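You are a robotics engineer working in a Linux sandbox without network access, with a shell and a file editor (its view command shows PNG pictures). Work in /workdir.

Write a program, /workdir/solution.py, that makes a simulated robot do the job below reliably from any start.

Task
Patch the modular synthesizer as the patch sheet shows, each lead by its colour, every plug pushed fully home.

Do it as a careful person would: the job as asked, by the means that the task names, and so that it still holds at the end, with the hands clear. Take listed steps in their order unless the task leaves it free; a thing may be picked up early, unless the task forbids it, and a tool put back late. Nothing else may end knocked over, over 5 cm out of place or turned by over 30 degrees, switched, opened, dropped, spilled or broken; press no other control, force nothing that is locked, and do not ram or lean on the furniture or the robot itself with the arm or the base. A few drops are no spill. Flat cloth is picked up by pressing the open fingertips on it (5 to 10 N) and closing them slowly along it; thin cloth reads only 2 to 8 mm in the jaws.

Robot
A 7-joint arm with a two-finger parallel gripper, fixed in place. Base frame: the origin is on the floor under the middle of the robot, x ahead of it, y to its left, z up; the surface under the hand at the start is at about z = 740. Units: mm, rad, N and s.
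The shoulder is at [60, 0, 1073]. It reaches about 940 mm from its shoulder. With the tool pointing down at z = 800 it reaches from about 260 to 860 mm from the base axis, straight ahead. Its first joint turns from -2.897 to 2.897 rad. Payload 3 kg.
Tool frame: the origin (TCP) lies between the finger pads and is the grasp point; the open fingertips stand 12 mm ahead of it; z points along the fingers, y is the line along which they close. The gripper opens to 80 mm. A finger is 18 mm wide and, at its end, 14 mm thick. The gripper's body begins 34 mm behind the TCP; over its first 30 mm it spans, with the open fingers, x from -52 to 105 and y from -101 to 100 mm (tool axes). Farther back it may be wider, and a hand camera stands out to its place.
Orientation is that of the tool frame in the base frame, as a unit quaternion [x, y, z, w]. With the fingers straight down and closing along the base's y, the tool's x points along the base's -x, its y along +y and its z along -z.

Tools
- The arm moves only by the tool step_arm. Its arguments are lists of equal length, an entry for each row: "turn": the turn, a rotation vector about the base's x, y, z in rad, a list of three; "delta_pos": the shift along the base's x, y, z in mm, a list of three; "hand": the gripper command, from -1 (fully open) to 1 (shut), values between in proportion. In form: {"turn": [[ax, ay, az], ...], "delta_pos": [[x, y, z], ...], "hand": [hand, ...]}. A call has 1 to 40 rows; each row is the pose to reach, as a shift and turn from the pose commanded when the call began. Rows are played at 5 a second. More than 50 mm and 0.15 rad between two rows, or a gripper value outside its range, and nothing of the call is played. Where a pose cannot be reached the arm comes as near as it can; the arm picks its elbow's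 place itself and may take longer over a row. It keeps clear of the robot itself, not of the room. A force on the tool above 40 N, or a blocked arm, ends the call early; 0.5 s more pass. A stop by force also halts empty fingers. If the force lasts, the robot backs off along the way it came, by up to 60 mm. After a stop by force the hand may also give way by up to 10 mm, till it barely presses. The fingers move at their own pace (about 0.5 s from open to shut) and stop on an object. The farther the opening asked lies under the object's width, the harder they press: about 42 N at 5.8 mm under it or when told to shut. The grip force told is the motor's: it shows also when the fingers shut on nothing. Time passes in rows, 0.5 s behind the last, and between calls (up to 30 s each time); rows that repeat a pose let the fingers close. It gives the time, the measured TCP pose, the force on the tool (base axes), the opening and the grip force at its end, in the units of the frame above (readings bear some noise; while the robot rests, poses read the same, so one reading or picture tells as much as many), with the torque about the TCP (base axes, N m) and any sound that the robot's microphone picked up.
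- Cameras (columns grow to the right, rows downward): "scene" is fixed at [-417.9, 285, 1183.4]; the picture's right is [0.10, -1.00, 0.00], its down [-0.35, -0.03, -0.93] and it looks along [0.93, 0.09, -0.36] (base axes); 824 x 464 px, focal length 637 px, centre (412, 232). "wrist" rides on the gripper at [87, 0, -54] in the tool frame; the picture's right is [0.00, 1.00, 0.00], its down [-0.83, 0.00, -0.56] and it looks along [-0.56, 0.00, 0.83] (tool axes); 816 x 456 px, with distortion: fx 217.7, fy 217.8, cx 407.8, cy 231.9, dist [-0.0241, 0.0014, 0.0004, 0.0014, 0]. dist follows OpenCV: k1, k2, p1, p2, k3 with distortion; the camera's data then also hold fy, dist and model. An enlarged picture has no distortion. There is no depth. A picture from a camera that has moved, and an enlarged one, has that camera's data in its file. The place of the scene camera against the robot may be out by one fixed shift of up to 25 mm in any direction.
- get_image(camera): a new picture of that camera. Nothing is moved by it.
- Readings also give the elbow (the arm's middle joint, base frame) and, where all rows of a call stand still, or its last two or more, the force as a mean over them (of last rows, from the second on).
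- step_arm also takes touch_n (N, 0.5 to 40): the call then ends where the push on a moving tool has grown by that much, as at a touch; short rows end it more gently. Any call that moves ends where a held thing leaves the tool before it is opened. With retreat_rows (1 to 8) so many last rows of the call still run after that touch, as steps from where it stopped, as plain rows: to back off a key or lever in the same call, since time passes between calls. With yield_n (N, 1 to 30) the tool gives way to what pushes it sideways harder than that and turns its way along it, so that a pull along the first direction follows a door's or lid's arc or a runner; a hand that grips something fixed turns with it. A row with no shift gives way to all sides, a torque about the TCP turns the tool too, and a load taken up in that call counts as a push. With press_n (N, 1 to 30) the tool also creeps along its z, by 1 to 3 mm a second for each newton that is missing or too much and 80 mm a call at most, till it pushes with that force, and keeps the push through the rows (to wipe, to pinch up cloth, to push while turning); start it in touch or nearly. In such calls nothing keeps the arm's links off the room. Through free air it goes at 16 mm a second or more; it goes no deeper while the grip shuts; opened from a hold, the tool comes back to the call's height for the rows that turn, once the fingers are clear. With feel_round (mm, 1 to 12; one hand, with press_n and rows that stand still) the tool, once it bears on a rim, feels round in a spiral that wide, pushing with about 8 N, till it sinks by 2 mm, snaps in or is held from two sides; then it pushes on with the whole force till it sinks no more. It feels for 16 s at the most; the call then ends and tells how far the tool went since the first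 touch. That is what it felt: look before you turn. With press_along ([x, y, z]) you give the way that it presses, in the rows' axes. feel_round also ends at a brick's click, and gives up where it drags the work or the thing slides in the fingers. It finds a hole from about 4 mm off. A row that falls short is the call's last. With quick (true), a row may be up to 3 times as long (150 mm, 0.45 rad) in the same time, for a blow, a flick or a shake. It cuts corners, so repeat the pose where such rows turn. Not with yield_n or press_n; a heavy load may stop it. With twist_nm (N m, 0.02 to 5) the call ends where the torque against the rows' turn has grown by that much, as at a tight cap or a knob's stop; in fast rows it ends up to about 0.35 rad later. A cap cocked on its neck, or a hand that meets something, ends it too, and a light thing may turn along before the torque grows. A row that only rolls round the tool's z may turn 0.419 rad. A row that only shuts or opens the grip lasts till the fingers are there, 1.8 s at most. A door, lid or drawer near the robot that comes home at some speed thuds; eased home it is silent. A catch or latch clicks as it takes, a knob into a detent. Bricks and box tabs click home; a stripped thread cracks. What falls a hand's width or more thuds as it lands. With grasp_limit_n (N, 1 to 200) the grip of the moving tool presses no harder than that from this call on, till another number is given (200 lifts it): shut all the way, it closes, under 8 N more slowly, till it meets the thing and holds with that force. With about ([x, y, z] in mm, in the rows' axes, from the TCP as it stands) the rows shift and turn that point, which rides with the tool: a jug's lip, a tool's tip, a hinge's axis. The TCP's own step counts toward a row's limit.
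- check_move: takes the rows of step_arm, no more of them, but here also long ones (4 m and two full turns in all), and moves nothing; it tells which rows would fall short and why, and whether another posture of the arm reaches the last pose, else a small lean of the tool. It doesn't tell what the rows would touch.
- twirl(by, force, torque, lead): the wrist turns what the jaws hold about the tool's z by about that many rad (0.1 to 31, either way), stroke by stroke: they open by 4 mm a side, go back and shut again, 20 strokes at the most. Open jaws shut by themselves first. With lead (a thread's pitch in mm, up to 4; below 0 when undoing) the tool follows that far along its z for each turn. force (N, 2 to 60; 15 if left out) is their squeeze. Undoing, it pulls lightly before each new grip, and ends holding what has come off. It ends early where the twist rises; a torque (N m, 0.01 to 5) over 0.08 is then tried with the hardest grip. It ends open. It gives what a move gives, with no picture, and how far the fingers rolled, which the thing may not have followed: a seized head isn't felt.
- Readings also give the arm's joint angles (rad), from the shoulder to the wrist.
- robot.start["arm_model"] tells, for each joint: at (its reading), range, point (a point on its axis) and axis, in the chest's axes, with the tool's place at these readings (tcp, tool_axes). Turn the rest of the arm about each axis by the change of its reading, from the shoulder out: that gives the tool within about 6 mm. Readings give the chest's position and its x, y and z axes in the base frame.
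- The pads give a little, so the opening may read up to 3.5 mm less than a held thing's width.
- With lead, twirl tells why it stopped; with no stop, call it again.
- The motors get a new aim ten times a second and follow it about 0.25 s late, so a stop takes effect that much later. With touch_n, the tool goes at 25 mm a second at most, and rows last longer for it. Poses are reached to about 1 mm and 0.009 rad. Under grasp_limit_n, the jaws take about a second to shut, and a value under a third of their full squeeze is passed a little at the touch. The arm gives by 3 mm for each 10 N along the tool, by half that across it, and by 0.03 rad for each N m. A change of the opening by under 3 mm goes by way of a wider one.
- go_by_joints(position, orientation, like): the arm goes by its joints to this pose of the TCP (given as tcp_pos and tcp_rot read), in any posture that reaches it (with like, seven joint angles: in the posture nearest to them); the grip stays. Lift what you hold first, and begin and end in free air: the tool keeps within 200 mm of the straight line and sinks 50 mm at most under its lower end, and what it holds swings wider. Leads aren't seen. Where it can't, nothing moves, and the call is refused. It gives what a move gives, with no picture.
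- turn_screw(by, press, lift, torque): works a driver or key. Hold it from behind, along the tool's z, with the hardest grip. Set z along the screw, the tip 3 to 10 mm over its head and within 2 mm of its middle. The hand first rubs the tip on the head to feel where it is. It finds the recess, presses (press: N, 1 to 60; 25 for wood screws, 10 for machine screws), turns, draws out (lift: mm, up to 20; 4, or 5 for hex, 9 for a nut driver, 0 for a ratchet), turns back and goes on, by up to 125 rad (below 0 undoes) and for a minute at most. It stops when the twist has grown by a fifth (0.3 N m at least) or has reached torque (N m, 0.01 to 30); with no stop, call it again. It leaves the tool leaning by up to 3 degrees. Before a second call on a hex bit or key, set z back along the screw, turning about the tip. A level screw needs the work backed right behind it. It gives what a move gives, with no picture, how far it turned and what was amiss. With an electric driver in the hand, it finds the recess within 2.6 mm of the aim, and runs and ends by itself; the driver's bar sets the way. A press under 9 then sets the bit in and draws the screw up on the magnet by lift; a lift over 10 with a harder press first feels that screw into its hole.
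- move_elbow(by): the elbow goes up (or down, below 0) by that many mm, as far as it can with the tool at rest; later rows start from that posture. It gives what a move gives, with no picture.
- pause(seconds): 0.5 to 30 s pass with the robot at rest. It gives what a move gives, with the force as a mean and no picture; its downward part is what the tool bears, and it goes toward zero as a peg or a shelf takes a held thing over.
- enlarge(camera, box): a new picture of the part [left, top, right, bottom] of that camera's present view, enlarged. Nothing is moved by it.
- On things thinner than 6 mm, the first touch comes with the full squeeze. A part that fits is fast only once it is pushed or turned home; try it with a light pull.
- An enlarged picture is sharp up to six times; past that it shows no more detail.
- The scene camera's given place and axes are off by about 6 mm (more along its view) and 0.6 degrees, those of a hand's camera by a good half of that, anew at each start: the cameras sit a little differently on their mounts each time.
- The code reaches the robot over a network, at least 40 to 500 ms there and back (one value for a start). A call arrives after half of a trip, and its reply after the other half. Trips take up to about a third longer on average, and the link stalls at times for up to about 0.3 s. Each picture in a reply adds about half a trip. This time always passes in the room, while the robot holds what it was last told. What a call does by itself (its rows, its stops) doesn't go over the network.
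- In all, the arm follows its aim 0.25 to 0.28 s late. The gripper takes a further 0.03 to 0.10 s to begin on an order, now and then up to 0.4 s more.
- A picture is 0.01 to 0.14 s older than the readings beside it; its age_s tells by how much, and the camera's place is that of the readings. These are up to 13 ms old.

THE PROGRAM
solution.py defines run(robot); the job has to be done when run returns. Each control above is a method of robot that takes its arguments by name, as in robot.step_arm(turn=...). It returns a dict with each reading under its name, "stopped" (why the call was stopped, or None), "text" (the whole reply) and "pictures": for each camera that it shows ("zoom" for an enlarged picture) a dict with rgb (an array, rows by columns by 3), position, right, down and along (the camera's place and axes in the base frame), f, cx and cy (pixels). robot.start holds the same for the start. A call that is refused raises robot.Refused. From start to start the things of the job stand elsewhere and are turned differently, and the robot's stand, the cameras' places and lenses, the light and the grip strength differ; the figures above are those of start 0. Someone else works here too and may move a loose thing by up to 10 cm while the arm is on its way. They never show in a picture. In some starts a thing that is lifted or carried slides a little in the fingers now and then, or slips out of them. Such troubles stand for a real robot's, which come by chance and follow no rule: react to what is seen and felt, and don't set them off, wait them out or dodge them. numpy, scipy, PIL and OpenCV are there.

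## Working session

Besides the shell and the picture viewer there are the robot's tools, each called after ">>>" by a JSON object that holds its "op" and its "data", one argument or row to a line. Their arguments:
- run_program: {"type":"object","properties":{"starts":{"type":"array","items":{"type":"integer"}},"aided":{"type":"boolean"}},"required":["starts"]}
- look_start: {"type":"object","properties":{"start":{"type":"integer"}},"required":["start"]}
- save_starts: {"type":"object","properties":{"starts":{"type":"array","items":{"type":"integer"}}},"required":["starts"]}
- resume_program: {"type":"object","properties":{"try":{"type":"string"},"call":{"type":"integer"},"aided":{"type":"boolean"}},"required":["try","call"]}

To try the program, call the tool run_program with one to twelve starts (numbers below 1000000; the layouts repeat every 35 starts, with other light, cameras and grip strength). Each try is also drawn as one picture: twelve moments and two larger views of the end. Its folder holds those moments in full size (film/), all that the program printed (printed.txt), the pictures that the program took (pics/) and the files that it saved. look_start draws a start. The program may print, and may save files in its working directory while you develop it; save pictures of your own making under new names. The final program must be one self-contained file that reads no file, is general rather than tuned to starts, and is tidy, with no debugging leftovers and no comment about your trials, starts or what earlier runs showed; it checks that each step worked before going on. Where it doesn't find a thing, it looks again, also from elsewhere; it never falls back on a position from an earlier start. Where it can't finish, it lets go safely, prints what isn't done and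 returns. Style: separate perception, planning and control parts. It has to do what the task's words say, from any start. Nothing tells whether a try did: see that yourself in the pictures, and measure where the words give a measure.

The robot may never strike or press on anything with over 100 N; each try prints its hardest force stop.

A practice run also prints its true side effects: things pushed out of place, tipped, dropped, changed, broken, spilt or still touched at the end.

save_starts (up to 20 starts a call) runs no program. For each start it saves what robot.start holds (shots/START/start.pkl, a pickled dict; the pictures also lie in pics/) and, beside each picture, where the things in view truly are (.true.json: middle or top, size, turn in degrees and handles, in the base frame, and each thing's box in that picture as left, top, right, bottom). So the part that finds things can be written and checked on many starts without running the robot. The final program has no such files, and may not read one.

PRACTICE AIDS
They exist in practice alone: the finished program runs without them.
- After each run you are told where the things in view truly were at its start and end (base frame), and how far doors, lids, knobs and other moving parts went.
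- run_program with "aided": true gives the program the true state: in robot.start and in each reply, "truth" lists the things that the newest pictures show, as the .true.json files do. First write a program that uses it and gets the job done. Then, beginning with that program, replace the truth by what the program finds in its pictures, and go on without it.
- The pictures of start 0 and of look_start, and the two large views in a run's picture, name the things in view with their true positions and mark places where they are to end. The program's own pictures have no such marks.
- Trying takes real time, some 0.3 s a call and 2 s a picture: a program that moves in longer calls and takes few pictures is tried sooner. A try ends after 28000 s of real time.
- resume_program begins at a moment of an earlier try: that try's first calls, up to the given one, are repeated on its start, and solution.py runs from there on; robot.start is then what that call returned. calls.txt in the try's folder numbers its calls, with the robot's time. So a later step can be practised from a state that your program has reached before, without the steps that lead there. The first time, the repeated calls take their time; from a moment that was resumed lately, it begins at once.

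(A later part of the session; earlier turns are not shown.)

```bash
cd /workdir; cat src/r_job.py
```

```text
# ======================================================================================
# Control: the job
# ======================================================================================


class Patcher(Scout):
    """Handles the leads."""

    def __init__(self, robot):
        super().__init__(robot)
        self.lead = None                    # the colour of the lead at hand
        self.held = None                    # the plug between the jaws, in the tool frame
        self.unrolled = None                # how it lies there if its roll against the case has missed
        self.failed = []                    # poses of grasps that did not work
        self.caught = np.full(3, np.inf)    # where a plug lies by which its lead could not be pulled free
        self.laid_out = Counter()           # colour: how often that lead was laid out afresh

    # ---- carrying --------------------------------------------------------------------

    def travel(self, target, opening=None):
        """Goes to a pose. Where the lead of a held plug holds it back, it goes higher, and then draws the lead clear."""
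        def snag_on_way(lowest):
            return self.carry(*route(self.room, self.arm.aim, target, hand_points(12.0), self.anchor(self.lead), lowest))

        if self.held is None:
            super().travel(target, opening)
            return
        self.arm.raise_elbow()
        snag = snag_on_way(CRUISE) and snag_on_way(CRUISE + 70)
        for swing in PULL_SWINGS:
            if snag and self.pull_clear(snag, swing):
                snag = snag_on_way(CRUISE)
        if snag:
            raise Caught("it is caught under the case")

    def carry(self, *targets, pull=TAUT):
        """Takes the held plug through these poses.

        If its lead holds it back, it goes back a little, and gives where that was and how the lead tugged there.
        """
        arm = self.arm
        stopped = arm.move(*targets, step=35.0, settle=1, touch_n=pull)
        if arm.gap < 2.0:
            raise Setback("the plug has slipped from the jaws")
        if not stopped:
            return None
        if not arm.reading["stopped"]:
            raise Setback(stopped)
        tug = self.feel_tug()
        taut = arm.pose.p
        arm.retrace(2)
        return taut, tug

    def feel_tug(self):
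        """Raises the hand till the lead pulls clearly on it, and gives that force."""
        for _ in range(4):
            self.arm.shift(UP * 6, settle=4)
            tug = np.array(self.arm.reading.get("mean force", self.arm.force))
            if np.linalg.norm(tug) > 0.8 * TAUT:
                break
        return tug

    def pull_clear(self, snag, swing):
        """Draws the held lead away from that end of the case where it is caught; tells whether there was room to try."""
        poses = plan_pull(self.room, self.arm.aim, *snag, swing, self.anchor(self.lead))
        if poses and self.arm.move(*poses, step=35.0, settle=1, touch_n=HARD_PULL):
            self.arm.retrace(2)
        return bool(poses)

    # ---- picking up ------------------------------------------------------------------

    def find_grasp(self, jack, thorough):
        """The best grasp of a loose plug of the lead, that plug and its pictures; None if there is none."""
        loose, seen, options = 2 - len(self.jacks_done(self.lead)), [], []

        def known(point, within):
            return any(np.linalg.norm(plug.middle - point) < within for plug in seen)

        for target, axis in self.places_to_look(self.lead, jack, thorough):
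            if known(target, 50.0):
                continue
            plugs, views = self.look_for_plugs(self.lead, target, axis)
            for plug in [plug for plug in plugs if not known(plug.middle, 8.0)][:loose]:
                seen.append(plug)
                grasp = plan_grasp(self.room, plug, self.clutter(plug, views), self.failed)
                if grasp:
                    grasp.cost += 5.0 * (np.linalg.norm(plug.middle - self.caught) < 40)
                    options.append((grasp, plug, views))
            if len(seen) >= loose or any(grasp.cost < EASY_GRASP for grasp, _, _ in options):
                break
        self.sightings[self.lead] = [(plug.middle, plug.axis) for plug in seen]
        return min(options, key=lambda option: option[0].cost + end_cost(self.room, option[1]), default=None)

    def pick_up(self, grasp, plug, views):
        """Checks a loose plug once more from just above it, and picks it up."""
        clutter, failed = self.clutter(plug, views), list(self.failed)
        for _ in range(2):
            self.failed = failed + [grasp.pose]
            self.travel(grasp.pose.shifted(UP * 30), grasp.opening)
            view = self.camera.close_up(plug.at(np.array([-10.0, 60.0])), 25)
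            shades = [self.shade(each, self.lead) for each in views + [view]]
            plug = measure_loose(views + [view], shades, plug, self.room.floor(plug.middle))
            if plug_likeness(view, shades[-1], plug.middle[None], plug.axis[None])[0] < 0.4:
                raise Setback("the plug is not as it was seen")
            grasp = plan_grasp(self.room, plug, clutter, failed) or grasp
            if turning(self.arm.aim, grasp.pose) < 0.2:
                break
        self.failed = failed + [grasp.pose]
        self.close_on(self.lower_round(grasp))
        self.failed, self.sightings[self.lead] = failed, []

    def lower_round(self, grasp):
        """Lowers the open fingers round a plug, pressing down any cable that arches there. Gives the plug in the tool frame."""
        arm = self.arm
        near, lowest = grasp.pose.shifted(UP * 6), grasp.pose.shifted(-UP * 3 * grasp.grounded)
        arm.go(grasp.pose.shifted(UP * 30), step=15.0, opening=grasp.opening)
        for _ in range(3):
            rows = interpolate([arm.aim, near.at_height(min(near.p[2], arm.aim.p[2]))], 3.0, 0.1)
            touched = arm.play(rows + interpolate([rows[-1], lowest, lowest], 1.0, 0.1), touch_n=2.5)
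            held = Plug(grasp.held.tip - (arm.pose.p[2] - grasp.pose.p[2]) * grasp.pose.R[2], grasp.held.axis)
            if not touched or held.at(pinch_of(grasp.held))[2] <= DEEPEST_PINCH + 1.0:
                return held
        arm.shift(UP * 30, step=15.0)
        raise Setback("something is under the hand")

    def close_on(self, held):
        """Shuts the fingers on a plug, lightly at first, and lifts it off the table."""
        arm = self.arm
        if arm.force[2] > 5.0:
            arm.shift(UP * 1.5)
        arm.set_grip(0.0, grasp_limit_n=LIGHT_GRIP)
        self.held = held
        if 8.0 < arm.gap < 18.0:
            arm.shift(UP * 12, step=4.0, grasp_limit_n=HARD_GRIP)
        if not self.holds_plug_alone():
            self.let_go()
            raise Setback("the jaws did not get hold of the plug")

    def holds_plug(self):
        return self.held is not None and 8.0 < self.arm.gap < 12.0

    def holds_plug_alone(self):
        """Whether the hard grip has the plug, and no cable pinched beside it."""
        return self.holds_plug() and self.arm.gap < 11.1

    def look_at_held(self):
        """Measures the plug between the jaws. Where its pose is known, a picture that shows it poorly is passed over."""
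        if not self.holds_plug():
            raise Setback("the plug has slipped from the jaws")
        around = self.held.at(np.array([-6.0, 58.0]))[:, None] + lattice((-9, 9), (-12, 12), (0,))
        view = self.camera.close_up(self.arm.pose.out(around))
        guesses = [self.held, self.unrolled] if self.unrolled and self.upright() else [self.held]
        held = measure_held(view, colour_map(view.rgb, self.gains, self.lead), self.camera.tool_of(view), guesses)
        if held and held.support > self.held.support * np.interp(angle_between(held.axis, self.held.axis), (0.0, 0.17), (0.8, 0.92)):
            self.held = held
        if not self.held.support:
            raise Setback("no plug of this lead shows between the jaws")

    # ---- standing a plug upright -----------------------------------------------------

    def upright(self):
        return -0.3 < dip_of(self.held) - np.pi / 2 < 0.38

    def stand_upright(self, jack, tried):
        """Rolls the held plug about its tip against the case till it points along the fingers."""
        arm, room, facing = self.arm, self.room, facing_of(self.held)
        contact, inward = plan_roll(room, self.held, arm.aim, jack, self.anchor(self.lead), tried)
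        tried.append(contact)

        def above():
            return Pose(room.panel.out(contact - 35 * inward + UP * 120), axes(-UP, facing * room.panel.R @ inward))

        self.travel(above())
        if not self.follow_panel(self.look_at_jacks(contact, 4)):
            self.overlook()
            self.travel(above())
        self.look_at_held()
        if self.upright() or facing_of(self.held) != facing:
            return
        way = room.panel.R @ inward
        path = roll_path(self.held, room.panel.out(contact), way)
        arm.go(path[0].shifted(UP * 40 - 10 * way), step=25.0)
        arm.set_grip(0.0, grasp_limit_n=LIGHT_GRIP)
        lead_in = interpolate([arm.aim, path[0].shifted(UP * 5 - 8 * way), path[0]], 5.0, 0.1)
        stopped = arm.play(lead_in + path[1:] + path[-1:], touch_n=12.0)
        if stopped:
            arm.shift(UP * 25 - 10 * way, grasp_limit_n=HARD_GRIP)
            raise Setback("the plug did not roll")
        self.unrolled = Plug(self.held.at(3.0), self.held.axis)
        self.held = Plug(room.panel.out(contact - 1.5 * inward - 2 * UP), way * np.cos(ROLL_END) - UP * np.sin(ROLL_END)).within(path[-1])
        arm.shift(-8 * way, grasp_limit_n=HARD_GRIP, settle=1)

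    # ---- plugging in -----------------------------------------------------------------

    def depth_in(self):
        """How far the held plug's tip is under the panel's face."""
        return self.room.panel.p[2] - self.arm.pose.out(self.held.tip)[2]

    def line_up(self, jack):
        """Looks at the held plug and its jack, and gives the pose that has the tip at the jack's mouth."""
        view = self.look_at_jacks(JACKS[jack], 4)
        if not self.follow_panel(view):
            was = self.room.panel.into(self.arm.aim.p), self.room.panel.R.T @ self.arm.aim.R
            self.overlook()
            self.travel(Pose(self.room.panel.out(was[0]), self.room.panel.R @ was[1]))
            view = self.look_at_jacks(JACKS[jack], 4)
            self.follow_panel(view)
        self.look_at_held()
        if not self.upright():
            raise Setback("the plug is not upright in the jaws")
        tool = self.camera.tool_of(view)
        mouth = self.room.panel.out(JACKS[jack]) + self.arm.pose.p - tool.p
        return Pose.placing(self.held.tip, mouth, plumb(self.held, level(tool.R[:, 0])))

    def plug_in(self, jack, tried):
        """Brings the upright plug over its jack, finds the hole, pushes the plug home and lets go."""
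        arm = self.arm
        home = plan_insertion(self.room, self.held, jack, arm.aim, tried)
        tried.append(home)
        self.travel(home.at_height(self.room.panel.p[2] + CRUISE))
        self.look_at_held()
        if not self.upright():
            raise Setback("the plug is not upright in the jaws")
        above = self.room.panel.out(JACKS[jack] + UP * 14)
        arm.go(Pose.placing(self.held.tip, above, plumb(self.held, level(home.R[:, 0]))), step=25.0, settle=1)
        for attempt in range(3):
            mouth = self.line_up(jack)
            if attempt:
                self.sweep_round(mouth, 7.0 + 4 * attempt)
            if self.find_hole(mouth) and self.press_home():
                self.room.plugged[jack] = self.lead
                self.leave_plug()
                return
            arm.shift(UP * (self.depth_in() + 14), step=5.0, settle=1)
        raise Setback("the plug does not go into its jack")

    def sweep_round(self, mouth, radius):
        """Leads the held plug's tip round a jack, just over the panel, to push off any cable that lies across it."""
        arm = self.arm
        ring = [radius * heading(angle) for angle in yaw_of(mouth) + np.linspace(0, 2.5 * np.pi, 16)]
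        arm.go(mouth.shifted(ring[0] + UP * 6), step=10.0)
        arm.move(mouth.shifted(ring[0] - UP * 3), step=1.5, touch_n=2.5)
        low = UP * (arm.pose.p[2] + 1.5 - mouth.p[2])
        arm.move(*(mouth.shifted(offset + low) for offset in ring[:1] + ring), step=10.0, touch_n=6.0)

    def find_hole(self, mouth):
        """Tries the held plug at and about a jack's supposed mouth; tells whether its pin went in."""
        arm, misses = self.arm, []
        frame = Pose(mouth.out(self.held.tip), axes(UP, mouth.R[:, 0]))
        arm.heard.discard("snap")
        for _ in range(5):
            aim = mouth.shifted(frame.R @ plan_peck(misses))
            arm.go(arm.aim.at_height(max(arm.aim.p[2], aim.p[2] + 4)), aim.shifted(UP * 4), step=10.0, settle=2)
            drift = (arm.pose.out(self.held.tip) - aim.out(self.held.tip)) * [1, 1, 0]
            aim = aim.shifted(-0.6 * drift * (1.0 < np.linalg.norm(drift) < 4.0))
            arm.move(aim.shifted(UP * 2), aim.shifted(-UP * 13), step=3.0, touch_n=12.0)
            if self.depth_in() > 4.5:
                return True
            misses.append(frame.into(arm.pose.out(self.held.tip)))
        return False

    def press_home(self):
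        """Pushes the held plug on and tells whether it snapped home. Where it sticks, a lighter grip lets it straighten."""
        arm = self.arm
        for force in (20.0, 28.0):
            lowest = arm.aim.shifted(-UP * (PIN_LENGTH + 13 - self.depth_in()))
            resisted = arm.move(lowest, step=2.0, touch_n=force - np.clip(arm.force[2], 0, 10))
            if "snap" in arm.heard:
                self.bottom_out()
                return True
            if not resisted:
                raise Setback("the plug gave way in the jaws")
            if force == 20.0:
                arm.set_grip(0.0, grasp_limit_n=LIGHT_GRIP)
                arm.set_grip(0.0, grasp_limit_n=HARD_GRIP)
        return False

    def bottom_out(self):
        """Presses the held plug down, harder each time, till it sinks no more, and eases off."""
        arm, over = self.arm, Pose(self.arm.pose.p, self.arm.aim.R)
        for push in SEATING_PUSHES:
            height = arm.pose.p[2]
            arm.go(over.at_height(height - push), step=2.0, settle=1)
            if arm.pose.p[2] > height - 0.35:
                break
        arm.go(over.at_height(arm.pose.p[2] - 1.0))

    def release(self):
        self.arm.set_grip(RELEASE_OPENING)
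        self.held = self.unrolled = None

    def let_go(self):
        self.release()
        self.arm.shift(UP * 60, step=15.0)

    def leave_plug(self):
        """Opens the fingers round a standing plug and takes them off it sideways, so that its cable does not catch on them."""
        arm, here = self.arm, self.arm.aim
        self.release()
        for aside in np.outer((1, -1), level(here.R[:, 0])):
            if not arm.move(here.shifted(aside * RUN_UP + UP * 10), here.shifted(aside * 35 + UP * 100), step=15.0, touch_n=5.0):
                return
            arm.retrace()
        arm.shift(UP * 100, step=15.0)

    def unplug(self, jack, gap=0.0):
        """Takes hold of the plug that stands in a jack, its barrel so far off the panel, and pulls it out."""
        arm, room, held = self.arm, self.room, Plug(UP * UPRIGHT_TIP, UP, support=0.8)
        for _ in range(3):
            planned = plan_insertion(room, held, jack, arm.aim, self.failed)
            self.failed.append(planned)
            run_up = planned.R[:, 0] * RUN_UP
            self.travel(planned.shifted(UP * (gap + 55) + run_up), RELEASE_OPENING)
            view = self.look_at_jacks(JACKS[jack], 4)
            self.follow_panel(view)
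            place = room.panel.out(JACKS[jack] + UP * (gap + UPRIGHT_TIP - PIN_LENGTH)) + arm.pose.p - self.camera.tool_of(view).p
            pose = Pose(place, planned.R)
            if arm.move(pose.shifted(UP * 4 + run_up), pose, step=5.0, touch_n=6.0, settle=1):
                arm.retrace()
                continue
            arm.set_grip(0.0, grasp_limit_n=HARD_GRIP)
            if arm.gap < 6.0:
                del room.plugged[jack]
                self.leave_plug()
                raise Setback("its plug has come out of the jack")
            self.held = held
            if self.holds_plug_alone() and not arm.move(pose.shifted(UP * 25), step=4.0, touch_n=25.0) and self.holds_plug():
                del room.plugged[jack], self.failed[-1]
                arm.heard.discard("pop")
                return
            self.leave_plug()
        raise Setback("its plug cannot be pulled from the jack")

    # ---- laying a lead out afresh ----------------------------------------------------

    def free_place(self, jack):
        """A place for a plug of the lead within its reach of a jack, clear of the other leads."""
        shades = [self.shade(view, *(COLOURS.keys() - {self.lead})) for view in self.overview]
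        clutter = lead_points(self.overview, shades, self.room.table, self.room.panel.p, 380.0, (3.0,), 3.0)
        return plan_laying(self.room, jack, clutter, self.failed)

    def lay_out(self, jack):
        """Pulls the lead's plug out of a jack, lifts the whole lead and lays its other plug where it is easy to get at."""
        self.laid_out[self.lead] += 1
        self.take_overview()
        place = self.free_place(jack)
        self.unplug(jack)
        rising, sinking = laying_path(self.room.panel.out(JACKS[jack]), place)
        for swing in PULL_SWINGS:
            snag = self.carry(self.arm.aim.at_height(max(self.arm.aim.p[2], rising[0].p[2])), *rising, pull=FIRM_PULL)
            if snag is None:
                self.arm.shift(np.zeros(3), settle=4)
                self.arm.go(*sinking, step=12.0)
                self.sightings[self.lead] = [(place.middle, place.axis)]
                return
            if not self.pull_clear(snag, swing):
                return

    def put_down(self):
        """Lays the held plug on a free part of the table."""
        arm, room = self.arm, self.room
        nearest = np.argmin(np.linalg.norm(room.panel.out(JACKS) - arm.aim.p, axis=1))
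        place = self.free_place((self.jacks_done(self.lead) or [nearest])[0])
        pose = Pose.placing(self.held.middle, place.middle, axes(-UP, place.axis) @ turn([0, 0.6 * self.upright(), 0]))
        with contextlib.suppress(Setback):
            self.travel(pose.shifted(UP * 50))
        arm.move(arm.aim.at_height(pose.p[2]), step=5.0, touch_n=3.0)
        self.sightings[self.lead] = [(arm.aim.out(self.held.middle), place.axis)]
        self.let_go()

    # ---- the whole job ---------------------------------------------------------------

    def connect(self):
        """Puts a plug of the lead into its jack, the jack nearer to an end of the case first."""
        done = self.jacks_done(self.lead)
        jack = max((jack for jack in self.patch[self.lead] if jack not in done), key=lambda jack: abs(JACKS[jack, 0]))
        found = self.find_grasp(jack, thorough=not done)
        if done and (found is None or found[0].cost > HARD_GRASP + 2 * self.laid_out[self.lead]):
            jack = done[0]
            self.lay_out(jack)
        elif found:
            self.pick_up(*found)
        else:
            raise Lost("no plug is to be got at")
        self.install(jack)

    def install(self, jack):
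        """Gets the held plug into a jack."""
        rolls, insertions = [], []
        for last in (False, False, False, True):
            try:
                if not self.upright():
                    self.stand_upright(jack, rolls)
                self.plug_in(jack, insertions)
                return
            except Setback as setback:
                if last or isinstance(setback, Caught) or not self.holds_plug():
                    raise
                self.held = Plug(self.held.tip, self.held.axis)

    def recover(self, setback):
        """Reports a setback, empties the hand and looks for the synthesizer again."""
        print(f"The {self.lead} lead: {setback}.")
        if self.held and self.arm.gap > 2.0:
            with contextlib.suppress(Setback):
                self.put_down()
                if isinstance(setback, Caught):
                    self.caught = self.sightings[self.lead][0][0]
        with contextlib.suppress(Setback):
            self.release()
            self.overlook()

    def patch_lead(self, colour):
        """Works at a lead till both its plugs are in. If a plug is heard to come out, it sees to that first."""
        for _ in range(8):
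            try:
                if "pop" in self.arm.heard:
                    self.mend(self.inspect())
                if len(self.jacks_done(colour)) == 2:
                    return
                self.lead = colour
                self.connect()
            except Setback as setback:
                self.recover(setback)
                if isinstance(setback, Lost):
                    return

    def mend(self, faults):
        """Strikes off the plugs that have come out, and sets anew those that stand proud."""
        for jack in [jack for jack, gap in faults.items() if gap is None]:
            del self.room.plugged[jack]
        for jack in faults.keys() & self.room.plugged.keys():
            self.lead = self.room.plugged[jack]
            self.unplug(jack, faults[jack])
            self.install(jack)

    def work(self):
        """Does the job, and gives the colours of the leads that are not known to be in order."""
        self.survey()
        undone = list(self.patch)
        for last in (False, False, False, True):
            for colour in self.patch:
                self.patch_lead(colour)
            try:
                faults = self.inspect()
                undone = [colour for colour, jacks in self.patch.items() if len(self.jacks_done(colour)) < 2 or faults.keys() & jacks]
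                if last or not undone:
                    break
                self.mend(faults)
            except Setback as setback:
                self.recover(setback)
        return undone

    def withdraw(self):
        """Takes the open hand up and clear of the work."""
        with contextlib.suppress(Setback):
            if self.room:
                self.travel(self.in_front(0.0, -110.0, 270.0), RELEASE_OPENING)


def run(robot):
    patcher = Patcher(robot)
    try:
        undone = patcher.work()
        print(f"Not done: these leads are not fully plugged in: {', '.join(undone)}." if undone else "The patch is done.")
    except Setback as setback:
        print(f"Not done: {setback}.")
    patcher.withdraw()
```

```bash
cd /workdir; cat src/a_geom.py src/b_view.py src/p_arm.py src/p_eye.py; cat dev/build.sh dev/b.sh
```

```text
"""Patches a modular synthesizer as its patch sheet shows.

Each plug is picked up from above, stood upright in a light grip by rolling its tip against the
synthesizer's case, and pushed into its jack under the eye of the hand camera.
Lengths are in mm, angles in rad and forces in N; places are in the robot's base frame.
"""
import contextlib
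import itertools
from collections import Counter
from dataclasses import dataclass

import cv2
import numpy as np
from scipy import ndimage
from scipy.optimize import least_squares, minimize
from scipy.spatial import cKDTree
from scipy.spatial.transform import Rotation

# ======================================================================================
# The things and the hand
# ======================================================================================

UP = np.array([0.0, 0.0, 1.0])
TABLE_GUESS = 740.0
SHOULDER = np.array([60.0, 0.0, 1073.0])
ROLL_RANGE = (-2.0, 3.57)
FINGER_END = 12.0
CAMERA_PLACE, WRIST_PLACE = np.array([87.0, 0.0, -54.0]), np.array([0.0, 0.0, -207.0])

# Lead colours: hue and its half range in degrees, and the least saturation.
COLOURS = {"blue": (221.0, 22.0, 0.38), "red": (2.0, 11.0, 0.42), "green": (128.0, 35.0, 0.27),
           "orange": (25.0, 11.0, 0.55), "purple": (276.0, 26.0, 0.26)}

# Plug: distances from its tip, and radii.
PIN_LENGTH, PLUG_MIDDLE, BARREL_END, PLUG_LENGTH = 14.0, 27.0, 40.0, 50.0
PIN_RADIUS, BARREL_RADIUS, TAIL_RADII, CABLE_RADIUS = 1.75, 5.45, (3.8, 2.6), 2.1
SEEN_FOOT, SEEN_SHOULDER = 1.0, 24.5        # where a standing barrel's colour begins and ends, from its lower face
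CREASES = ((BARREL_END, 3.8, 0.9), (PLUG_LENGTH, 2.0, 0.5))     # the dark joints at both ends of the tail: place, radius, width

# Synthesizer, in its own frame: x along the modules, y to the back, z up from the panel.
MODULES, ROWS = 5, 3
MODULE_PITCH = 66.04
MODULE_SHADES = (0.75, 0.3, 0.72, 0.66, 0.3)
PANEL_HALF_DEPTH = 64.25
ROW_PLACES = ((-17.0, 12.0), (17.0, -16.0), (-17.0, -44.0))
JACKS = np.array([[(m - 2) * MODULE_PITCH + x, y, 0.0] for m in range(MODULES) for x, y in ROW_PLACES])
CASE_HALF = np.array([179.0, 73.0])
CASE_FRONT, PANEL_HEIGHT, CASE_HEIGHT = 69.0, 52.0, 56.0
KNOB_STRIP = ([-160.0, 27.0, 0.0], [160.0, 43.0, 5.0])

# Patch sheet, in its own frame: x along its foot, y up its slope. Its diagram is the panel, enlarged.
SHEET_SIZE, SHEET_SLOPE, SHEET_STAND = (420.0, 306.0), np.radians(60.0), 200.0
SHEET_JACKS = 1.18 * JACKS + [0.0, 218.4, 0.0]
SHEET_BARS = np.array([[-170.0, 127.0 - 25.55 * line, 0.0] for line in range(5)])

# Handling.
CRUISE = 150.0                              # the tool's height over the panel between places
LOOKING_OPENING, RELEASE_OPENING = 22.0, 20.0
GRIP_PLACES = (34.5, 28.0, 22.0)            # where the pads may pinch a plug, from its tip; the best first
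GRIP_WIDTHS = (22.0, 18.0)                  # how far the jaws may be open as they come down round it
DEEPEST_PINCH = 11.2                        # how near the fingers' end its axis may lie, as the tool's z
UPRIGHT_TIP = 41.0                          # how far the tip of a plug taken upright is ahead of the tool
RUN_UP = 22.0                               # how far the open fingers go sideways to come onto or off a standing plug
SEATING_PUSHES = (7.0, 9.0, 11.0)           # how far the arm is aimed past a plug's seat; it gives by that at about 15 to 25 N
HOME_GAP = 1.3                              # how far a barrel that is home may seem to stand off the panel
LIGHT_GRIP, HARD_GRIP = 6.0, 200.0
TAUT = 3.5                                  # the pull at which a lead counts as held back
FIRM_PULL, HARD_PULL = 7.0, 11.0            # the most that leaves the case at rest: upwards, and along its length
PULL_SWINGS = np.radians([0, 0, 10, 25, 40])    # how far round the case's corner a caught lead is pulled, try by try
ROLL_START, ROLL_END = np.radians([12.0, 85.0])
SLACK_REACH = 270.0                         # how far apart a lead's ends can be without pulling
LEAD_LENGTH = 450.0                         # from tip to tip
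HANGING_LENGTH = 350.0                      # from the hand that holds one plug upright down to the other's tip
EASY_GRASP = 1.5                            # the cost up to which a grasp is taken without looking for another
HARD_GRASP = 3.0                            # the cost above which a lead is laid out afresh instead

# ======================================================================================
# Geometry
# ======================================================================================


def unit(v):
    v = np.asarray(v, float)
    return v / max(np.linalg.norm(v), 1e-9)


def level(v):
    """The horizontal direction of v."""
    return unit([v[0], v[1], 0.0])


def heading(angle):
    return np.array([np.cos(angle), np.sin(angle), 0.0])


def turn(vector):
    return Rotation.from_rotvec(vector).as_matrix()


def turn_between(start, end):
    return Rotation.from_matrix(end @ start.T).as_rotvec()


def angle_between(a, b):
    return float(np.arccos(np.clip(unit(a) @ unit(b), -1.0, 1.0)))


def axes(z, x):
    """The rotation whose z axis is z and whose x axis is as near to x as can be."""
    z = unit(z)
    x = unit(x - z * (x @ z))
    return np.column_stack([x, np.cross(z, x), z])


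@dataclass
class Pose:
    p: np.ndarray
    R: np.ndarray

    def out(self, local):
        """Base coordinates of points given in this frame."""
        return np.asarray(local, float) @ self.R.T + self.p

    def into(self, points):
        """This frame's coordinates of points given in the base frame."""
        return (np.asarray(points, float) - self.p) @ self.R

    def shifted(self, by):
        return Pose(self.p + by, self.R)

    def at_height(self, z):
        return Pose(np.r_[self.p[:2], z], self.R)

    @staticmethod
    def placing(local, at, R):
        """The pose with axes R that puts its point `local` at `at`."""
        return Pose(at - R @ np.asarray(local, float), R)


def wrist_roll(pose):
    """How far the tool is turned from having its camera towards the shoulder, within the wrist's range."""
    return lean_and_yaw(pose)[2] - np.pi - bearing(pose.p)


def bearing(point):
    return float(np.arctan2(point[1] - SHOULDER[1], point[0] - SHOULDER[0]))


def lean_and_yaw(pose):
    """A tool pose's lean from straight down (a level rotation vector) and its unwound yaw."""
    normal = np.cross(-UP, pose.R[:, 2])
    lean = unit(normal) * angle_between(-UP, pose.R[:, 2])
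    x = turn(-lean) @ pose.R[:, 0]
    cut = bearing(pose.p) + sum(ROLL_RANGE) / 2
    return np.array([lean[0], lean[1], cut + (np.arctan2(x[1], x[0]) - cut) % (2 * np.pi)])


def interpolate(poses, step, spin):
    """Rows along straight lines through the poses, turning the way that the wrist allows."""
    rows = []
    for start, end in zip(poses, poses[1:]):
        first, last = lean_and_yaw(start), lean_and_yaw(end)
        shift, change = end.p - start.p, last - first
        count = int(max(1, np.ceil(np.linalg.norm(shift) / step), np.ceil(np.linalg.norm(change) / spin)))
        for k in range(1, count + 1):
            *lean, yaw = first + change * k / count
            rows.append(Pose(start.p + shift * k / count, turn([*lean, 0.0]) @ axes(-UP, heading(yaw))))
    return rows

# ======================================================================================
# Perception: pictures
# ======================================================================================


class View:
    """A picture with its camera. `mount` corrects the camera's stated place (shift, turn)."""

    def __init__(self, picture, mount=None):
        self.rgb = picture["rgb"]
        stated = np.column_stack([picture["right"], picture["down"], picture["along"]])
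        self.stated = Pose(np.array(picture["position"], float), Rotation.from_matrix(stated).as_matrix())
        self.focal = np.array([picture["f"], picture.get("fy", picture["f"])], float)
        self.centre = np.array([picture["cx"], picture["cy"]], float) - 0.5
        self.dist = np.array(picture.get("dist", np.zeros(5)), float)
        self.size = np.array(self.rgb.shape[1::-1])
        self.set_mount(np.zeros(6) if mount is None else mount)

    def set_mount(self, mount):
        self.pose = Pose(self.stated.out(mount[:3]), self.stated.R @ turn(mount[3:]))

    def project(self, points):
        """Pixels of points; those behind or far beside the camera land outside the picture."""
        local = self.pose.into(points)
        depth = np.maximum(local[..., 2], 1e-3)
        x, y = local[..., 0] / depth, local[..., 1] / depth
        r2 = np.minimum(x * x + y * y, 9.0)
        k1, k2, p1, p2, k3 = self.dist
        gain = 1 + r2 * (k1 + r2 * (k2 + r2 * k3))
        xy = np.clip(x * y, -9.0, 9.0)
        bent = np.stack([x * gain + 2 * p1 * xy + p2 * (r2 + 2 * np.minimum(x * x, 9.0)),
                         y * gain + 2 * p2 * xy + p1 * (r2 + 2 * np.minimum(y * y, 9.0))], -1)
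        return np.clip(bent * self.focal + self.centre, -1e4, 1e4)

    def rays(self, pixels):
        pixels = np.asarray(pixels, float)
        matrix = np.array([[self.focal[0], 0, self.centre[0]], [0, self.focal[1], self.centre[1]], [0, 0, 1]])
        flat = cv2.undistortPoints(pixels.reshape(-1, 1, 2), matrix, self.dist).reshape(pixels.shape)
        rays = np.concatenate([flat, np.ones(flat.shape[:-1] + (1,))], -1) @ self.pose.R.T
        return rays / np.linalg.norm(rays, axis=-1, keepdims=True)

    def on_plane(self, pixels, point, normal=UP):
        rays = self.rays(pixels)
        return self.pose.p + rays * (((point - self.pose.p) @ normal) / (rays @ normal))[..., None]

    def shows(self, pixels, margin=0):
        return np.all((pixels >= margin) & (pixels <= self.size - 1 - margin), axis=-1)

    def scale(self, points):
        """Pixels per mm at these points."""
        return self.focal[0] / np.maximum(self.pose.into(points)[..., 2], 1.0)

    def sample(self, image, points, outside=0):
        """Values of an image of this view at the pixels of points."""
        return pick(image, self.project(points), outside)


def pick(image, pixels, outside=0):
    """Interpolated values of an image at pixels of any shape (..., 2)."""
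    flat = pixels.reshape(-1, 2).astype(np.float32)
    count = len(flat)
    block = np.zeros((-(-count // 1024) * 1024, 2), np.float32)
    block[:count] = flat
    values = cv2.remap(image, block.reshape(-1, 1024, 2), None, cv2.INTER_LINEAR,
                       borderMode=cv2.BORDER_CONSTANT, borderValue=(outside,) * 4)
    return values.reshape((-1,) + image.shape[2:])[:count].reshape(pixels.shape[:-1] + image.shape[2:])


def plane_grid(pose, half_x, half_y, step):
    """Points of a frame's xy plane, as rows along y and columns along x."""
    xs = np.arange(-round(half_x / step), round(half_x / step) + 1) * step
    ys = np.arange(-round(half_y / step), round(half_y / step) + 1) * step
    x, y = np.meshgrid(xs, ys)
    return pose.out(np.stack([x, y, np.zeros_like(x)], -1))


def grey(rgb):
    return cv2.cvtColor(rgb, cv2.COLOR_RGB2GRAY).astype(np.float32)



def colour_map(rgb, gains, colour):
    """How much each pixel looks like this lead, from 0 to 1."""
    balanced = cv2.GaussianBlur(rgb.astype(np.float32), (0, 0), 0.6) * gains.astype(np.float32)
    red, green, blue = cv2.split(balanced)
    top = np.maximum(np.maximum(red, green), blue)
    saturation = (top - np.minimum(np.minimum(red, green), blue)) / (top + 8)
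    hue = np.degrees(np.arctan2(0.866 * (green - blue), red - (green + blue) / 2))
    own_hue, hue_range, least = COLOURS[colour]
    off = np.abs((hue - own_hue + 180) % 360 - 180)
    return np.clip((saturation - least) / 0.2 + 0.5, 0, 1) * np.clip((hue_range - off) / 5 + 0.5, 0, 1)

# ======================================================================================
# Control: the arm and its cameras
# ======================================================================================


class Setback(Exception):
    """A step did not work; the job goes on from a fresh look."""


class Lost(Setback):
    """A lead is nowhere to be got at."""


class Caught(Setback):
    """The lead of the held plug does not come free."""


class Arm:
    """Moves the tool to poses of the base frame and keeps the newest readings."""

    def __init__(self, robot):
        self.robot = robot
        self.heard = set()                  # "snap": a plug went home; "pop": one came out
        self.note(robot.start)
        self.aim = self.pose
        self.trail = [self.aim]             # the rows that the last stopped call had played
        self.opening = 0.0 if self.reading["finger_force"] > 3 else self.gap

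    def note(self, reading):
        self.reading = reading
        self.pose = Pose(np.array(reading["tcp_pos"], float), Rotation.from_quat(reading["tcp_rot"]).as_matrix())
        self.gap = reading["finger_gap"]
        self.force = np.array(reading["contact_force"], float)
        self.heard.update(sound for sound in ("snap", "pop") if sound in str(reading.get("heard")))

    def rows(self, poses):
        return dict(turn=[turn_between(self.aim.R, pose.R).tolist() for pose in poses],
                    delta_pos=[(pose.p - self.aim.p).tolist() for pose in poses],
                    hand=[float(np.clip(1 - self.opening / 40, -1, 1))] * len(poses))

    def call(self, control, **arguments):
        try:
            self.note(control(**arguments))
        except self.robot.Refused as refusal:
            raise Setback(f"a move was refused: {refusal}") from None

    def play(self, poses, **options):
        """Plays poses as rows. Gives None if all were played, else why the robot stopped."""
        trail = [self.aim]
        for first in range(0, len(poses), 40):
            part = poses[first:first + 40]
            self.call(self.robot.step_arm, **self.rows(part), **options)
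            if self.reading["stopped"] or "out of reach" in self.reading["text"]:
                self.trail = trail + played_part([self.aim] + part, self.pose)
                self.aim = self.trail[-1] if self.reading["stopped"] else self.pose
                return self.reading["stopped"] or "a pose is out of reach"
            trail, self.aim = trail + part, part[-1]
        return None

    def move(self, *targets, step=45.0, spin=0.14, settle=0, opening=None, **options):
        """Goes through the targets along straight lines, in rows of at most `step` and `spin`."""
        if opening is not None:
            self.opening = opening
        poses = interpolate([self.aim, *targets], step, spin)
        return self.play(poses + poses[-1:] * settle, **options)

    def go(self, *targets, **options):
        """A move that has to be played to its end."""
        stopped = self.move(*targets, **options)
        if stopped:
            raise Setback(f"the arm was stopped: {stopped}")

    def shift(self, by, **options):
        self.go(self.aim.shifted(by), **options)

    def retrace(self, rows=None):
        """Goes back along the way of the last stopped call, by so many rows or all of them."""
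        self.go(*self.trail[-2::-1][:rows])

    def set_grip(self, opening, **options):
        self.opening = opening
        self.play([self.aim], **options)

    def elbow_aside(self):
        """How far the elbow has swung out of the upright plane through the shoulder and the wrist."""
        normal = unit(np.cross(UP, self.pose.out(WRIST_PLACE) - SHOULDER))
        return abs((self.reading["elbow"] - SHOULDER) @ normal)

    def raise_elbow(self):
        """Keeps the elbow from drifting to one side, where the arm would run into its joints' limits."""
        if self.elbow_aside() > 90.0:
            self.call(self.robot.move_elbow, by=150.0)

    def contorted(self):
        """Whether the upper arm is twisted or the elbow swung so far that the arm may get stuck."""
        return abs(self.reading["joint angles"][2]) > 1.3 or self.elbow_aside() > 140.0

    def go_home(self):
        """Goes up, and by the joints back to the posture of the start."""
        start = self.robot.start
        home = start["tcp_pos"] + UP * 60
        self.move(self.aim.shifted(UP * max(0.0, home[2] - self.aim.p[2])))
        self.call(self.robot.go_by_joints, position=home.tolist(), orientation=list(start["tcp_rot"]), like=list(start["joint angles"]))
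        self.aim = self.pose


def played_part(path, pose):
    """The rows of a path that a call has played before it stopped at `pose`, and where it left the commanded pose."""
    fine = [(row, each) for row in range(1, len(path)) for each in (path[row - 1], *interpolate(path[row - 1:row + 1], 0.5, 0.004))]
    misses = [np.linalg.norm(each.p - pose.p) + 100 * np.linalg.norm(each.R - pose.R) for _, each in fine]
    row, nearest = fine[int(np.argmin(misses))]
    return path[1:row] + [nearest if min(misses) < 4 else pose]


class Camera:
    """The hand camera."""

    def __init__(self, arm):
        self.arm = arm
        self.mount = np.zeros(6)
        self.lens = View(arm.robot.start["pictures"]["wrist"])
        self.in_tool = Pose(arm.pose.into(self.lens.stated.p), arm.pose.R.T @ self.lens.stated.R)

    def picture(self):
        return View(self.arm.robot.get_image(camera="wrist")["pictures"]["wrist"], self.mount)

    def close_up(self, points, margin=8):
        """An enlarged picture that holds these points."""
        self.lens.stated = Pose(self.arm.pose.out(self.in_tool.p), self.arm.pose.R @ self.in_tool.R)
        self.lens.set_mount(self.mount)
        pixels = np.clip(self.lens.project(np.reshape(points, (-1, 3))), 0, self.lens.size)
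        low, high = pixels.min(0) - margin, pixels.max(0) + margin
        size = self.lens.size * np.clip(np.max((high - low) / self.lens.size), 1 / 6, 1.0)
        corner = np.clip((low + high - size) / 2, 0, self.lens.size - size)
        box = [int(edge) for edge in (*corner, *(corner + size))]
        return View(self.arm.robot.enlarge(camera="wrist", box=box)["pictures"]["zoom"], self.mount)

    def tool_of(self, view):
        """The tool's pose when a picture was taken, as the camera's own place gives it."""
        return Pose.placing(self.in_tool.p, view.stated.p, view.stated.R @ self.in_tool.R.T)
#!/bin/bash
# usage: build.sh [extra files...]
cd /workdir
python3 - <<'P'
import glob,re
parts=[open(f).read().strip('\n') for f in sorted(glob.glob('src/*.py'))]
text='\n\n\n'.join(parts)+'\n'
text=re.sub(r'\n{4,}','\n\n\n',text)
open('lib.py','w').write(text)
P
cat lib.py "$@" > solution.py
#!/bin/bash
cd /workdir; dev/build.sh dev/rec.py dev/tlist.py dev/trace.py "$@"; python3 -c "import solution"
```

```bash
cd /workdir; cat src/q_scout.py; grep -n "def crease" -A14 src/d_plug.py
```

```text
# ======================================================================================
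# Control: looking around
# ======================================================================================


class Scout:
    """Takes the hand about the table, and keeps what its camera has found there."""

    def __init__(self, robot):
        self.arm = Arm(robot)
        self.camera = Camera(self.arm)
        self.room = self.gains = None
        self.patch = {}                     # colour: its two jacks
        self.sightings = {}                 # colour: where its loose plugs were last seen, and their axes
        self.overview = []                  # the newest wide pictures of the table

    def travel(self, target, opening=None):
        """Goes to a pose by way of free air."""
        self.arm.raise_elbow()
        if self.arm.contorted():
            self.arm.go_home()
        points = hand_points(max(self.arm.gap, opening or 0.0))
        self.arm.go(*route(self.room, self.arm.aim, target, points), step=35.0, settle=1, opening=opening)

    def in_front(self, x, y=-70.0, z=200.0):
        """The pose at this place of the panel's frame from which the camera looks towards the back."""
        return Pose(self.room.panel.out([x, y, z]), axes(-UP, -self.room.panel.R[:, 1]))

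    # ---- the survey ------------------------------------------------------------------

    def survey(self):
        """Finds the synthesizer, calibrates the hand camera on it, reads the sheet and maps the obstacles."""
        panel = self.seek_panel()
        for height in (0.0, 35.0, 70.0):
            top, sides, close_ups = self.look_around(panel, height)
            panel, mount, miss = calibrate(close_ups, panel)
            if miss < 0.2:
                break
        else:
            raise Setback("the synthesizer's jacks cannot be made out")
        self.camera.mount = mount
        for view in [top, *close_ups, *itertools.chain(*sides)]:
            view.set_mount(mount)
        self.gains = white_gains(close_ups[0], panel)
        self.overview = [top] + [views[0] for views in sides]
        self.room = Room(panel, self.study_sheet(panel), find_brink(self.overview, panel))
        self.room.add_surfaces(np.vstack([surface_points(first, others) for first, *others in sides]))
        for colour in self.patch:
            self.note_sightings(colour)

    def seek_panel(self):
        """The panel's rough pose, from the first pictures or, failing that, from further ones."""
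        start = self.arm.aim
        around = np.r_[start.p[:2], TABLE_GUESS + PANEL_HEIGHT]
        pictures = self.arm.robot.start["pictures"]
        views = itertools.chain((View(pictures[name]) for name in ("wrist", "scene")), self.sweep(start))
        for view in views:
            score, panel = find_panel(view, around, 600.0)
            if score > 0.7:
                self.arm.go(Pose(panel.out([0, -70, 210]), axes(-UP, -panel.R[:, 1])), settle=1, opening=80.0)
                score, panel = find_panel(self.camera.picture(), np.r_[panel.p[:2], around[2]], 150.0)
                if score > 0.7:
                    return flat_pose(*panel.p[:2], around[2], yaw_of(panel))
        raise Setback("no synthesizer is to be seen")

    def sweep(self, start):
        for swing in (0.0, 0.6, -0.6):
            R = turn(UP * swing)
            self.arm.go(Pose(R @ start.p + UP * 80, R @ start.R), settle=1)
            yield self.camera.picture()

    def look_around(self, panel, height):
        """Pictures of the panel and of the table to both its sides: (from the top, sides, close-ups)."""
        across, back = panel.R[:, 0], panel.R[:, 1]
        self.arm.go(Pose(panel.out([0, -70, 180 + height]), axes(-UP, -back)), settle=1)
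        top, sides, close_ups = self.camera.picture(), [], [self.camera.close_up(panel.out(JACKS), 20)]
        for side in (1, -1):
            R = axes(-UP + 0.22 * side * across, -side * across)
            sides.append([])
            for y, z in ((-10, 170), (-55, 170), (-10, 215)):
                self.arm.go(Pose(panel.out([side * (120 - height / 2), y, z + height]), R), settle=1)
                if not sides[-1]:
                    close_ups.append(self.camera.close_up(panel.out(JACKS[side * JACKS[:, 0] > 40]), 30))
                sides[-1].append(self.camera.picture())
        return top, sides, close_ups

    def study_sheet(self, panel):
        """Reads the patch, from as many places as it takes, and gives the sheet's pose."""
        back = panel.R[:, 1]
        corners = panel.out([[x, y, z] for x in (-270, 270) for y, z in ((110, -PANEL_HEIGHT), (280, 190))])
        for x, y, z in ((0, -70, 270), (-70, -90, 300), (70, -90, 300), (0, -130, 330)):
            self.arm.move(Pose(panel.out([x, y, z]), axes(-UP + 0.65 * back, -back)), settle=1)
            view = self.camera.close_up(corners)
            foot = find_sheet(view, self.gains, panel)
            self.patch = read_sheet(view, self.gains, foot) or {}
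            if self.patch:
                return foot
        raise Setback("the patch sheet cannot be read")

    # ---- keeping track of the synthesizer --------------------------------------------

    def follow_panel(self, view, reach=5.0):
        """Brings the panel's pose up to date from a picture; tells whether that showed it where it was."""
        panel = track_panel(view, self.room.panel, reach)
        self.room.panel = panel or self.room.panel
        return panel is not None

    def look_at_jacks(self, place, count):
        """A close picture of the jacks nearest to a place of the panel's frame."""
        near = JACKS[np.argsort(np.linalg.norm(JACKS - place, axis=1))[:count]]
        return self.camera.close_up(self.room.panel.out(near[:, None] + lattice((-14, 14), (-14, 14), (0,))))

    def overlook(self):
        """Goes up over the synthesizer, and finds it anew unless most of its free jacks show where they were."""
        room = self.room
        self.travel(self.in_front(np.clip(room.panel.into(self.arm.aim.p)[0], -90, 90)))
        view = self.look_at_jacks(np.zeros(3), len(JACKS))
        if len(jack_pixels(view, room.panel, 3.0)[0]) < 0.7 * (len(JACKS) - len(room.plugged)):
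            score, rough = find_panel(self.camera.picture(), room.panel.p, 160.0)
            if score > 0.45:
                room.panel = flat_pose(*rough.p[:2], room.panel.p[2], yaw_of(rough))
            view = self.look_at_jacks(np.zeros(3), len(JACKS))
            self.follow_panel(view, 12.0)
        if not self.follow_panel(view):
            raise Setback("the synthesizer is not where it was")

    # ---- finding leads ---------------------------------------------------------------

    def shade(self, view, *colours):
        """A view's map of these leads' colours, without the marks on the sheet."""
        shade = np.max([colour_map(view.rgb, self.gains, colour) for colour in colours], axis=0)
        for low, high in (((-200, 10), (-140, 140)), ((-195, 150), (195, 260))):
            points = sheet_face(self.room.sheet).out(lattice(*np.linspace(low, high, 6).T, (0,)))
            pixels = view.project(points)[view.pose.into(points)[:, 2] > 30]
            if len(pixels) > 2:
                cv2.fillConvexPoly(shade, cv2.convexHull(pixels.astype(np.int32)), 0.0)
        return shade

    def jacks_done(self, colour):
        return [jack for jack in self.patch[colour] if jack in self.room.plugged]

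    def anchor(self, colour):
        """Where a lead's cable leaves the plug that is in already, or None."""
        return next((self.room.panel.out(JACKS[jack] + UP * (PLUG_LENGTH - PIN_LENGTH)) for jack in self.jacks_done(colour)), None)

    def loose_seeds(self, colour, views, shades, around, reach, heights):
        """Points where a loose plug of this lead may have its middle."""
        seeds, anchor = colour_seeds(views, shades, self.room.table, around, reach, heights), self.anchor(colour)
        if anchor is not None:
            seeds = seeds[np.linalg.norm(seeds - anchor, axis=1) < LEAD_LENGTH - PLUG_LENGTH]
        return seeds[self.room.distance(seeds) > 0] if len(seeds) else seeds

    def note_sightings(self, colour):
        """Keeps the places where the wide pictures hint at loose plugs of a colour."""
        shades = [self.shade(view, colour) for view in self.overview]
        seeds = self.loose_seeds(colour, self.overview, shades, self.room.panel.p, 540.0, (5.5, 20.0, 57.5))
        self.sightings[colour] = []
        while len(seeds) and len(self.sightings[colour]) < 3:
            near = np.linalg.norm(seeds - seeds[0], axis=1) < 75
            self.sightings[colour].append((seeds[near].mean(0), None))
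            seeds = seeds[~near]

    def take_overview(self):
        places = sorted((-150, 0, 150), key=lambda x: x * np.sign(-self.room.panel.into(self.arm.aim.p)[0] or 1))
        self.overview = []
        for x in places:
            self.travel(self.in_front(x), LOOKING_OPENING)
            self.overview.append(self.camera.picture())

    def places_to_look(self, colour, jack, thorough):
        """Where a lead's loose plugs were seen, then where fresh pictures hint at them, then all round the case."""
        mouth = self.room.panel.out(JACKS[jack])
        yield from sorted(self.sightings[colour][:2], key=lambda place: np.linalg.norm(place[0] - mouth))
        self.take_overview()
        self.note_sightings(colour)
        yield from list(self.sightings[colour])
        if thorough:
            ring = np.array([[-240, 100], [-240, -60], [-90, -120], [90, -120], [240, -60], [240, 100], [-90, 70], [90, 70]])
            for x, y in sorted(ring, key=lambda place: np.linalg.norm(place - JACKS[jack, :2])):
                yield self.room.panel.out([x, y, BARREL_RADIUS - PANEL_HEIGHT]), None

    def look_for_plugs(self, colour, target, axis):
        """The loose plugs of a lead near a place, measured in two close pictures, and those pictures."""
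        room, views = self.room, []
        for pose in viewpoints(room, target, self.arm.aim, room.outward(target) if axis is None else axis):
            self.travel(pose, LOOKING_OPENING)
            views.append(self.camera.close_up(target + lattice((-105, 105), (-105, 105), (0,)) @ pose.R.T))
        if not views:
            return [], views
        shades = [self.shade(view, colour) for view in views]
        heights = (5.5, 10.0, 15.0, 21.0, 28.0, 35.0, 43.0, 50.0, 57.5, 64.0)
        seeds = self.loose_seeds(colour, views, shades, target, 190.0, heights)[:1200]
        plugs = [measure_loose(views, shades, plug, room.floor(plug.middle)) for plug in spot_plugs(views, shades, seeds, room.floor)]
        plugs = [plug for plug in plugs if plug.support > 0.45 and room.distance(plug.at(np.linspace(16, 40, 7))).min() > 0]
        return sorted(plugs, key=lambda plug: -plug.support), views

    def clutter(self, plug, views):
        """What lies about a loose plug in its pictures."""
        shades, floor = [without(view, self.shade(view, *COLOURS), plug) for view in views], self.room.floor(plug.middle)
        seeds = colour_seeds(views, shades, floor, plug.middle, 65.0, (5.5, 10.0))[:400]
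        others = [measure_loose(views, shades, other, floor) for other in spot_plugs(views, shades, seeds, self.room.floor)]
        return Clutter(lead_points(views, shades, floor, plug.middle, 55.0, (2.0, 6.0, 11.0, 17.0), 1.5),
                       [other for other in others if other.support > 0.3])

    # ---- checking the patch ----------------------------------------------------------

    def inspect(self):
        """The plugged jacks that are not in order, with how far the barrel stands off the panel; None where the jack is empty."""
        room, gaps, empty = self.room, {jack: [] for jack in self.room.plugged}, set()
        self.arm.heard.discard("pop")
        places = ((-90, -110, 0.0), (90, -110, 0.0), (0, -110, 0.0), (-190, -70, -0.8), (190, -70, 0.8), (-90, -40, -1.3), (90, -40, 1.3))
        for x, y, swing in places:
            if all(seen and min(seen) <= HOME_GAP for seen in gaps.values()):
                break
            pose = self.in_front(x, y, 165.0)
            self.travel(Pose(pose.p, turn(UP * swing) @ pose.R), LOOKING_OPENING)
            view = self.look_at_jacks(np.array([x, 0.0, 0.0]), len(JACKS))
            self.follow_panel(view)
            empty.update(jack_pixels(view, room.panel, 2.0)[0].tolist())
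            shades = {colour: colour_map(view.rgb, self.gains, colour) for colour in self.patch}
            for jack, seen in gaps.items():
                gap = seated_gap(view, shades[room.plugged[jack]], room.panel.out(JACKS[jack]))
                seen.extend([] if gap is None else [gap])
        return {jack: min(seen, default=None) for jack, seen in gaps.items() if (min(seen) > HOME_GAP if seen else jack in empty)}
62:    def crease(behind, radius, angles):
63-        if unit(plug.at(behind) - eye) @ plug.axis > -0.05:
64-            seen = "crease"
65-        else:
66-            seen = "hidden"
67-        points.append(plug.at(behind) + radius * (np.outer(np.cos(angles), near) + np.outer(np.sin(angles), side)))
68-        outside.append(np.outer(np.cos(angles), plug.axis) + np.outer(0.6 * np.sin(angles), side))
69-        parts.extend([seen] * len(angles))
70-
71-    flank("barrel", np.linspace(PIN_LENGTH + 1.5, BARREL_END - 1.5, 24), BARREL_RADIUS)
72-    flank("tail", np.linspace(BARREL_END + 3, PLUG_LENGTH - 1.5, 4), np.interp(np.linspace(3, 8.5, 4), (0, 10), TAIL_RADII))
73-    flank("pin", np.linspace(2.5, 9.0, 6), PIN_RADIUS)
74-    rim("front", PIN_LENGTH + 0.1, BARREL_RADIUS - 0.3, 1, np.radians([-58, -50, -42, -34, -27, 27, 34, 42, 50, 58]))
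75-    rim("back", BARREL_END - 0.1, BARREL_RADIUS - 0.3, -1, np.radians([-62, -55, 55, 62]))
76-    for behind, radius, _ in CREASES:
```

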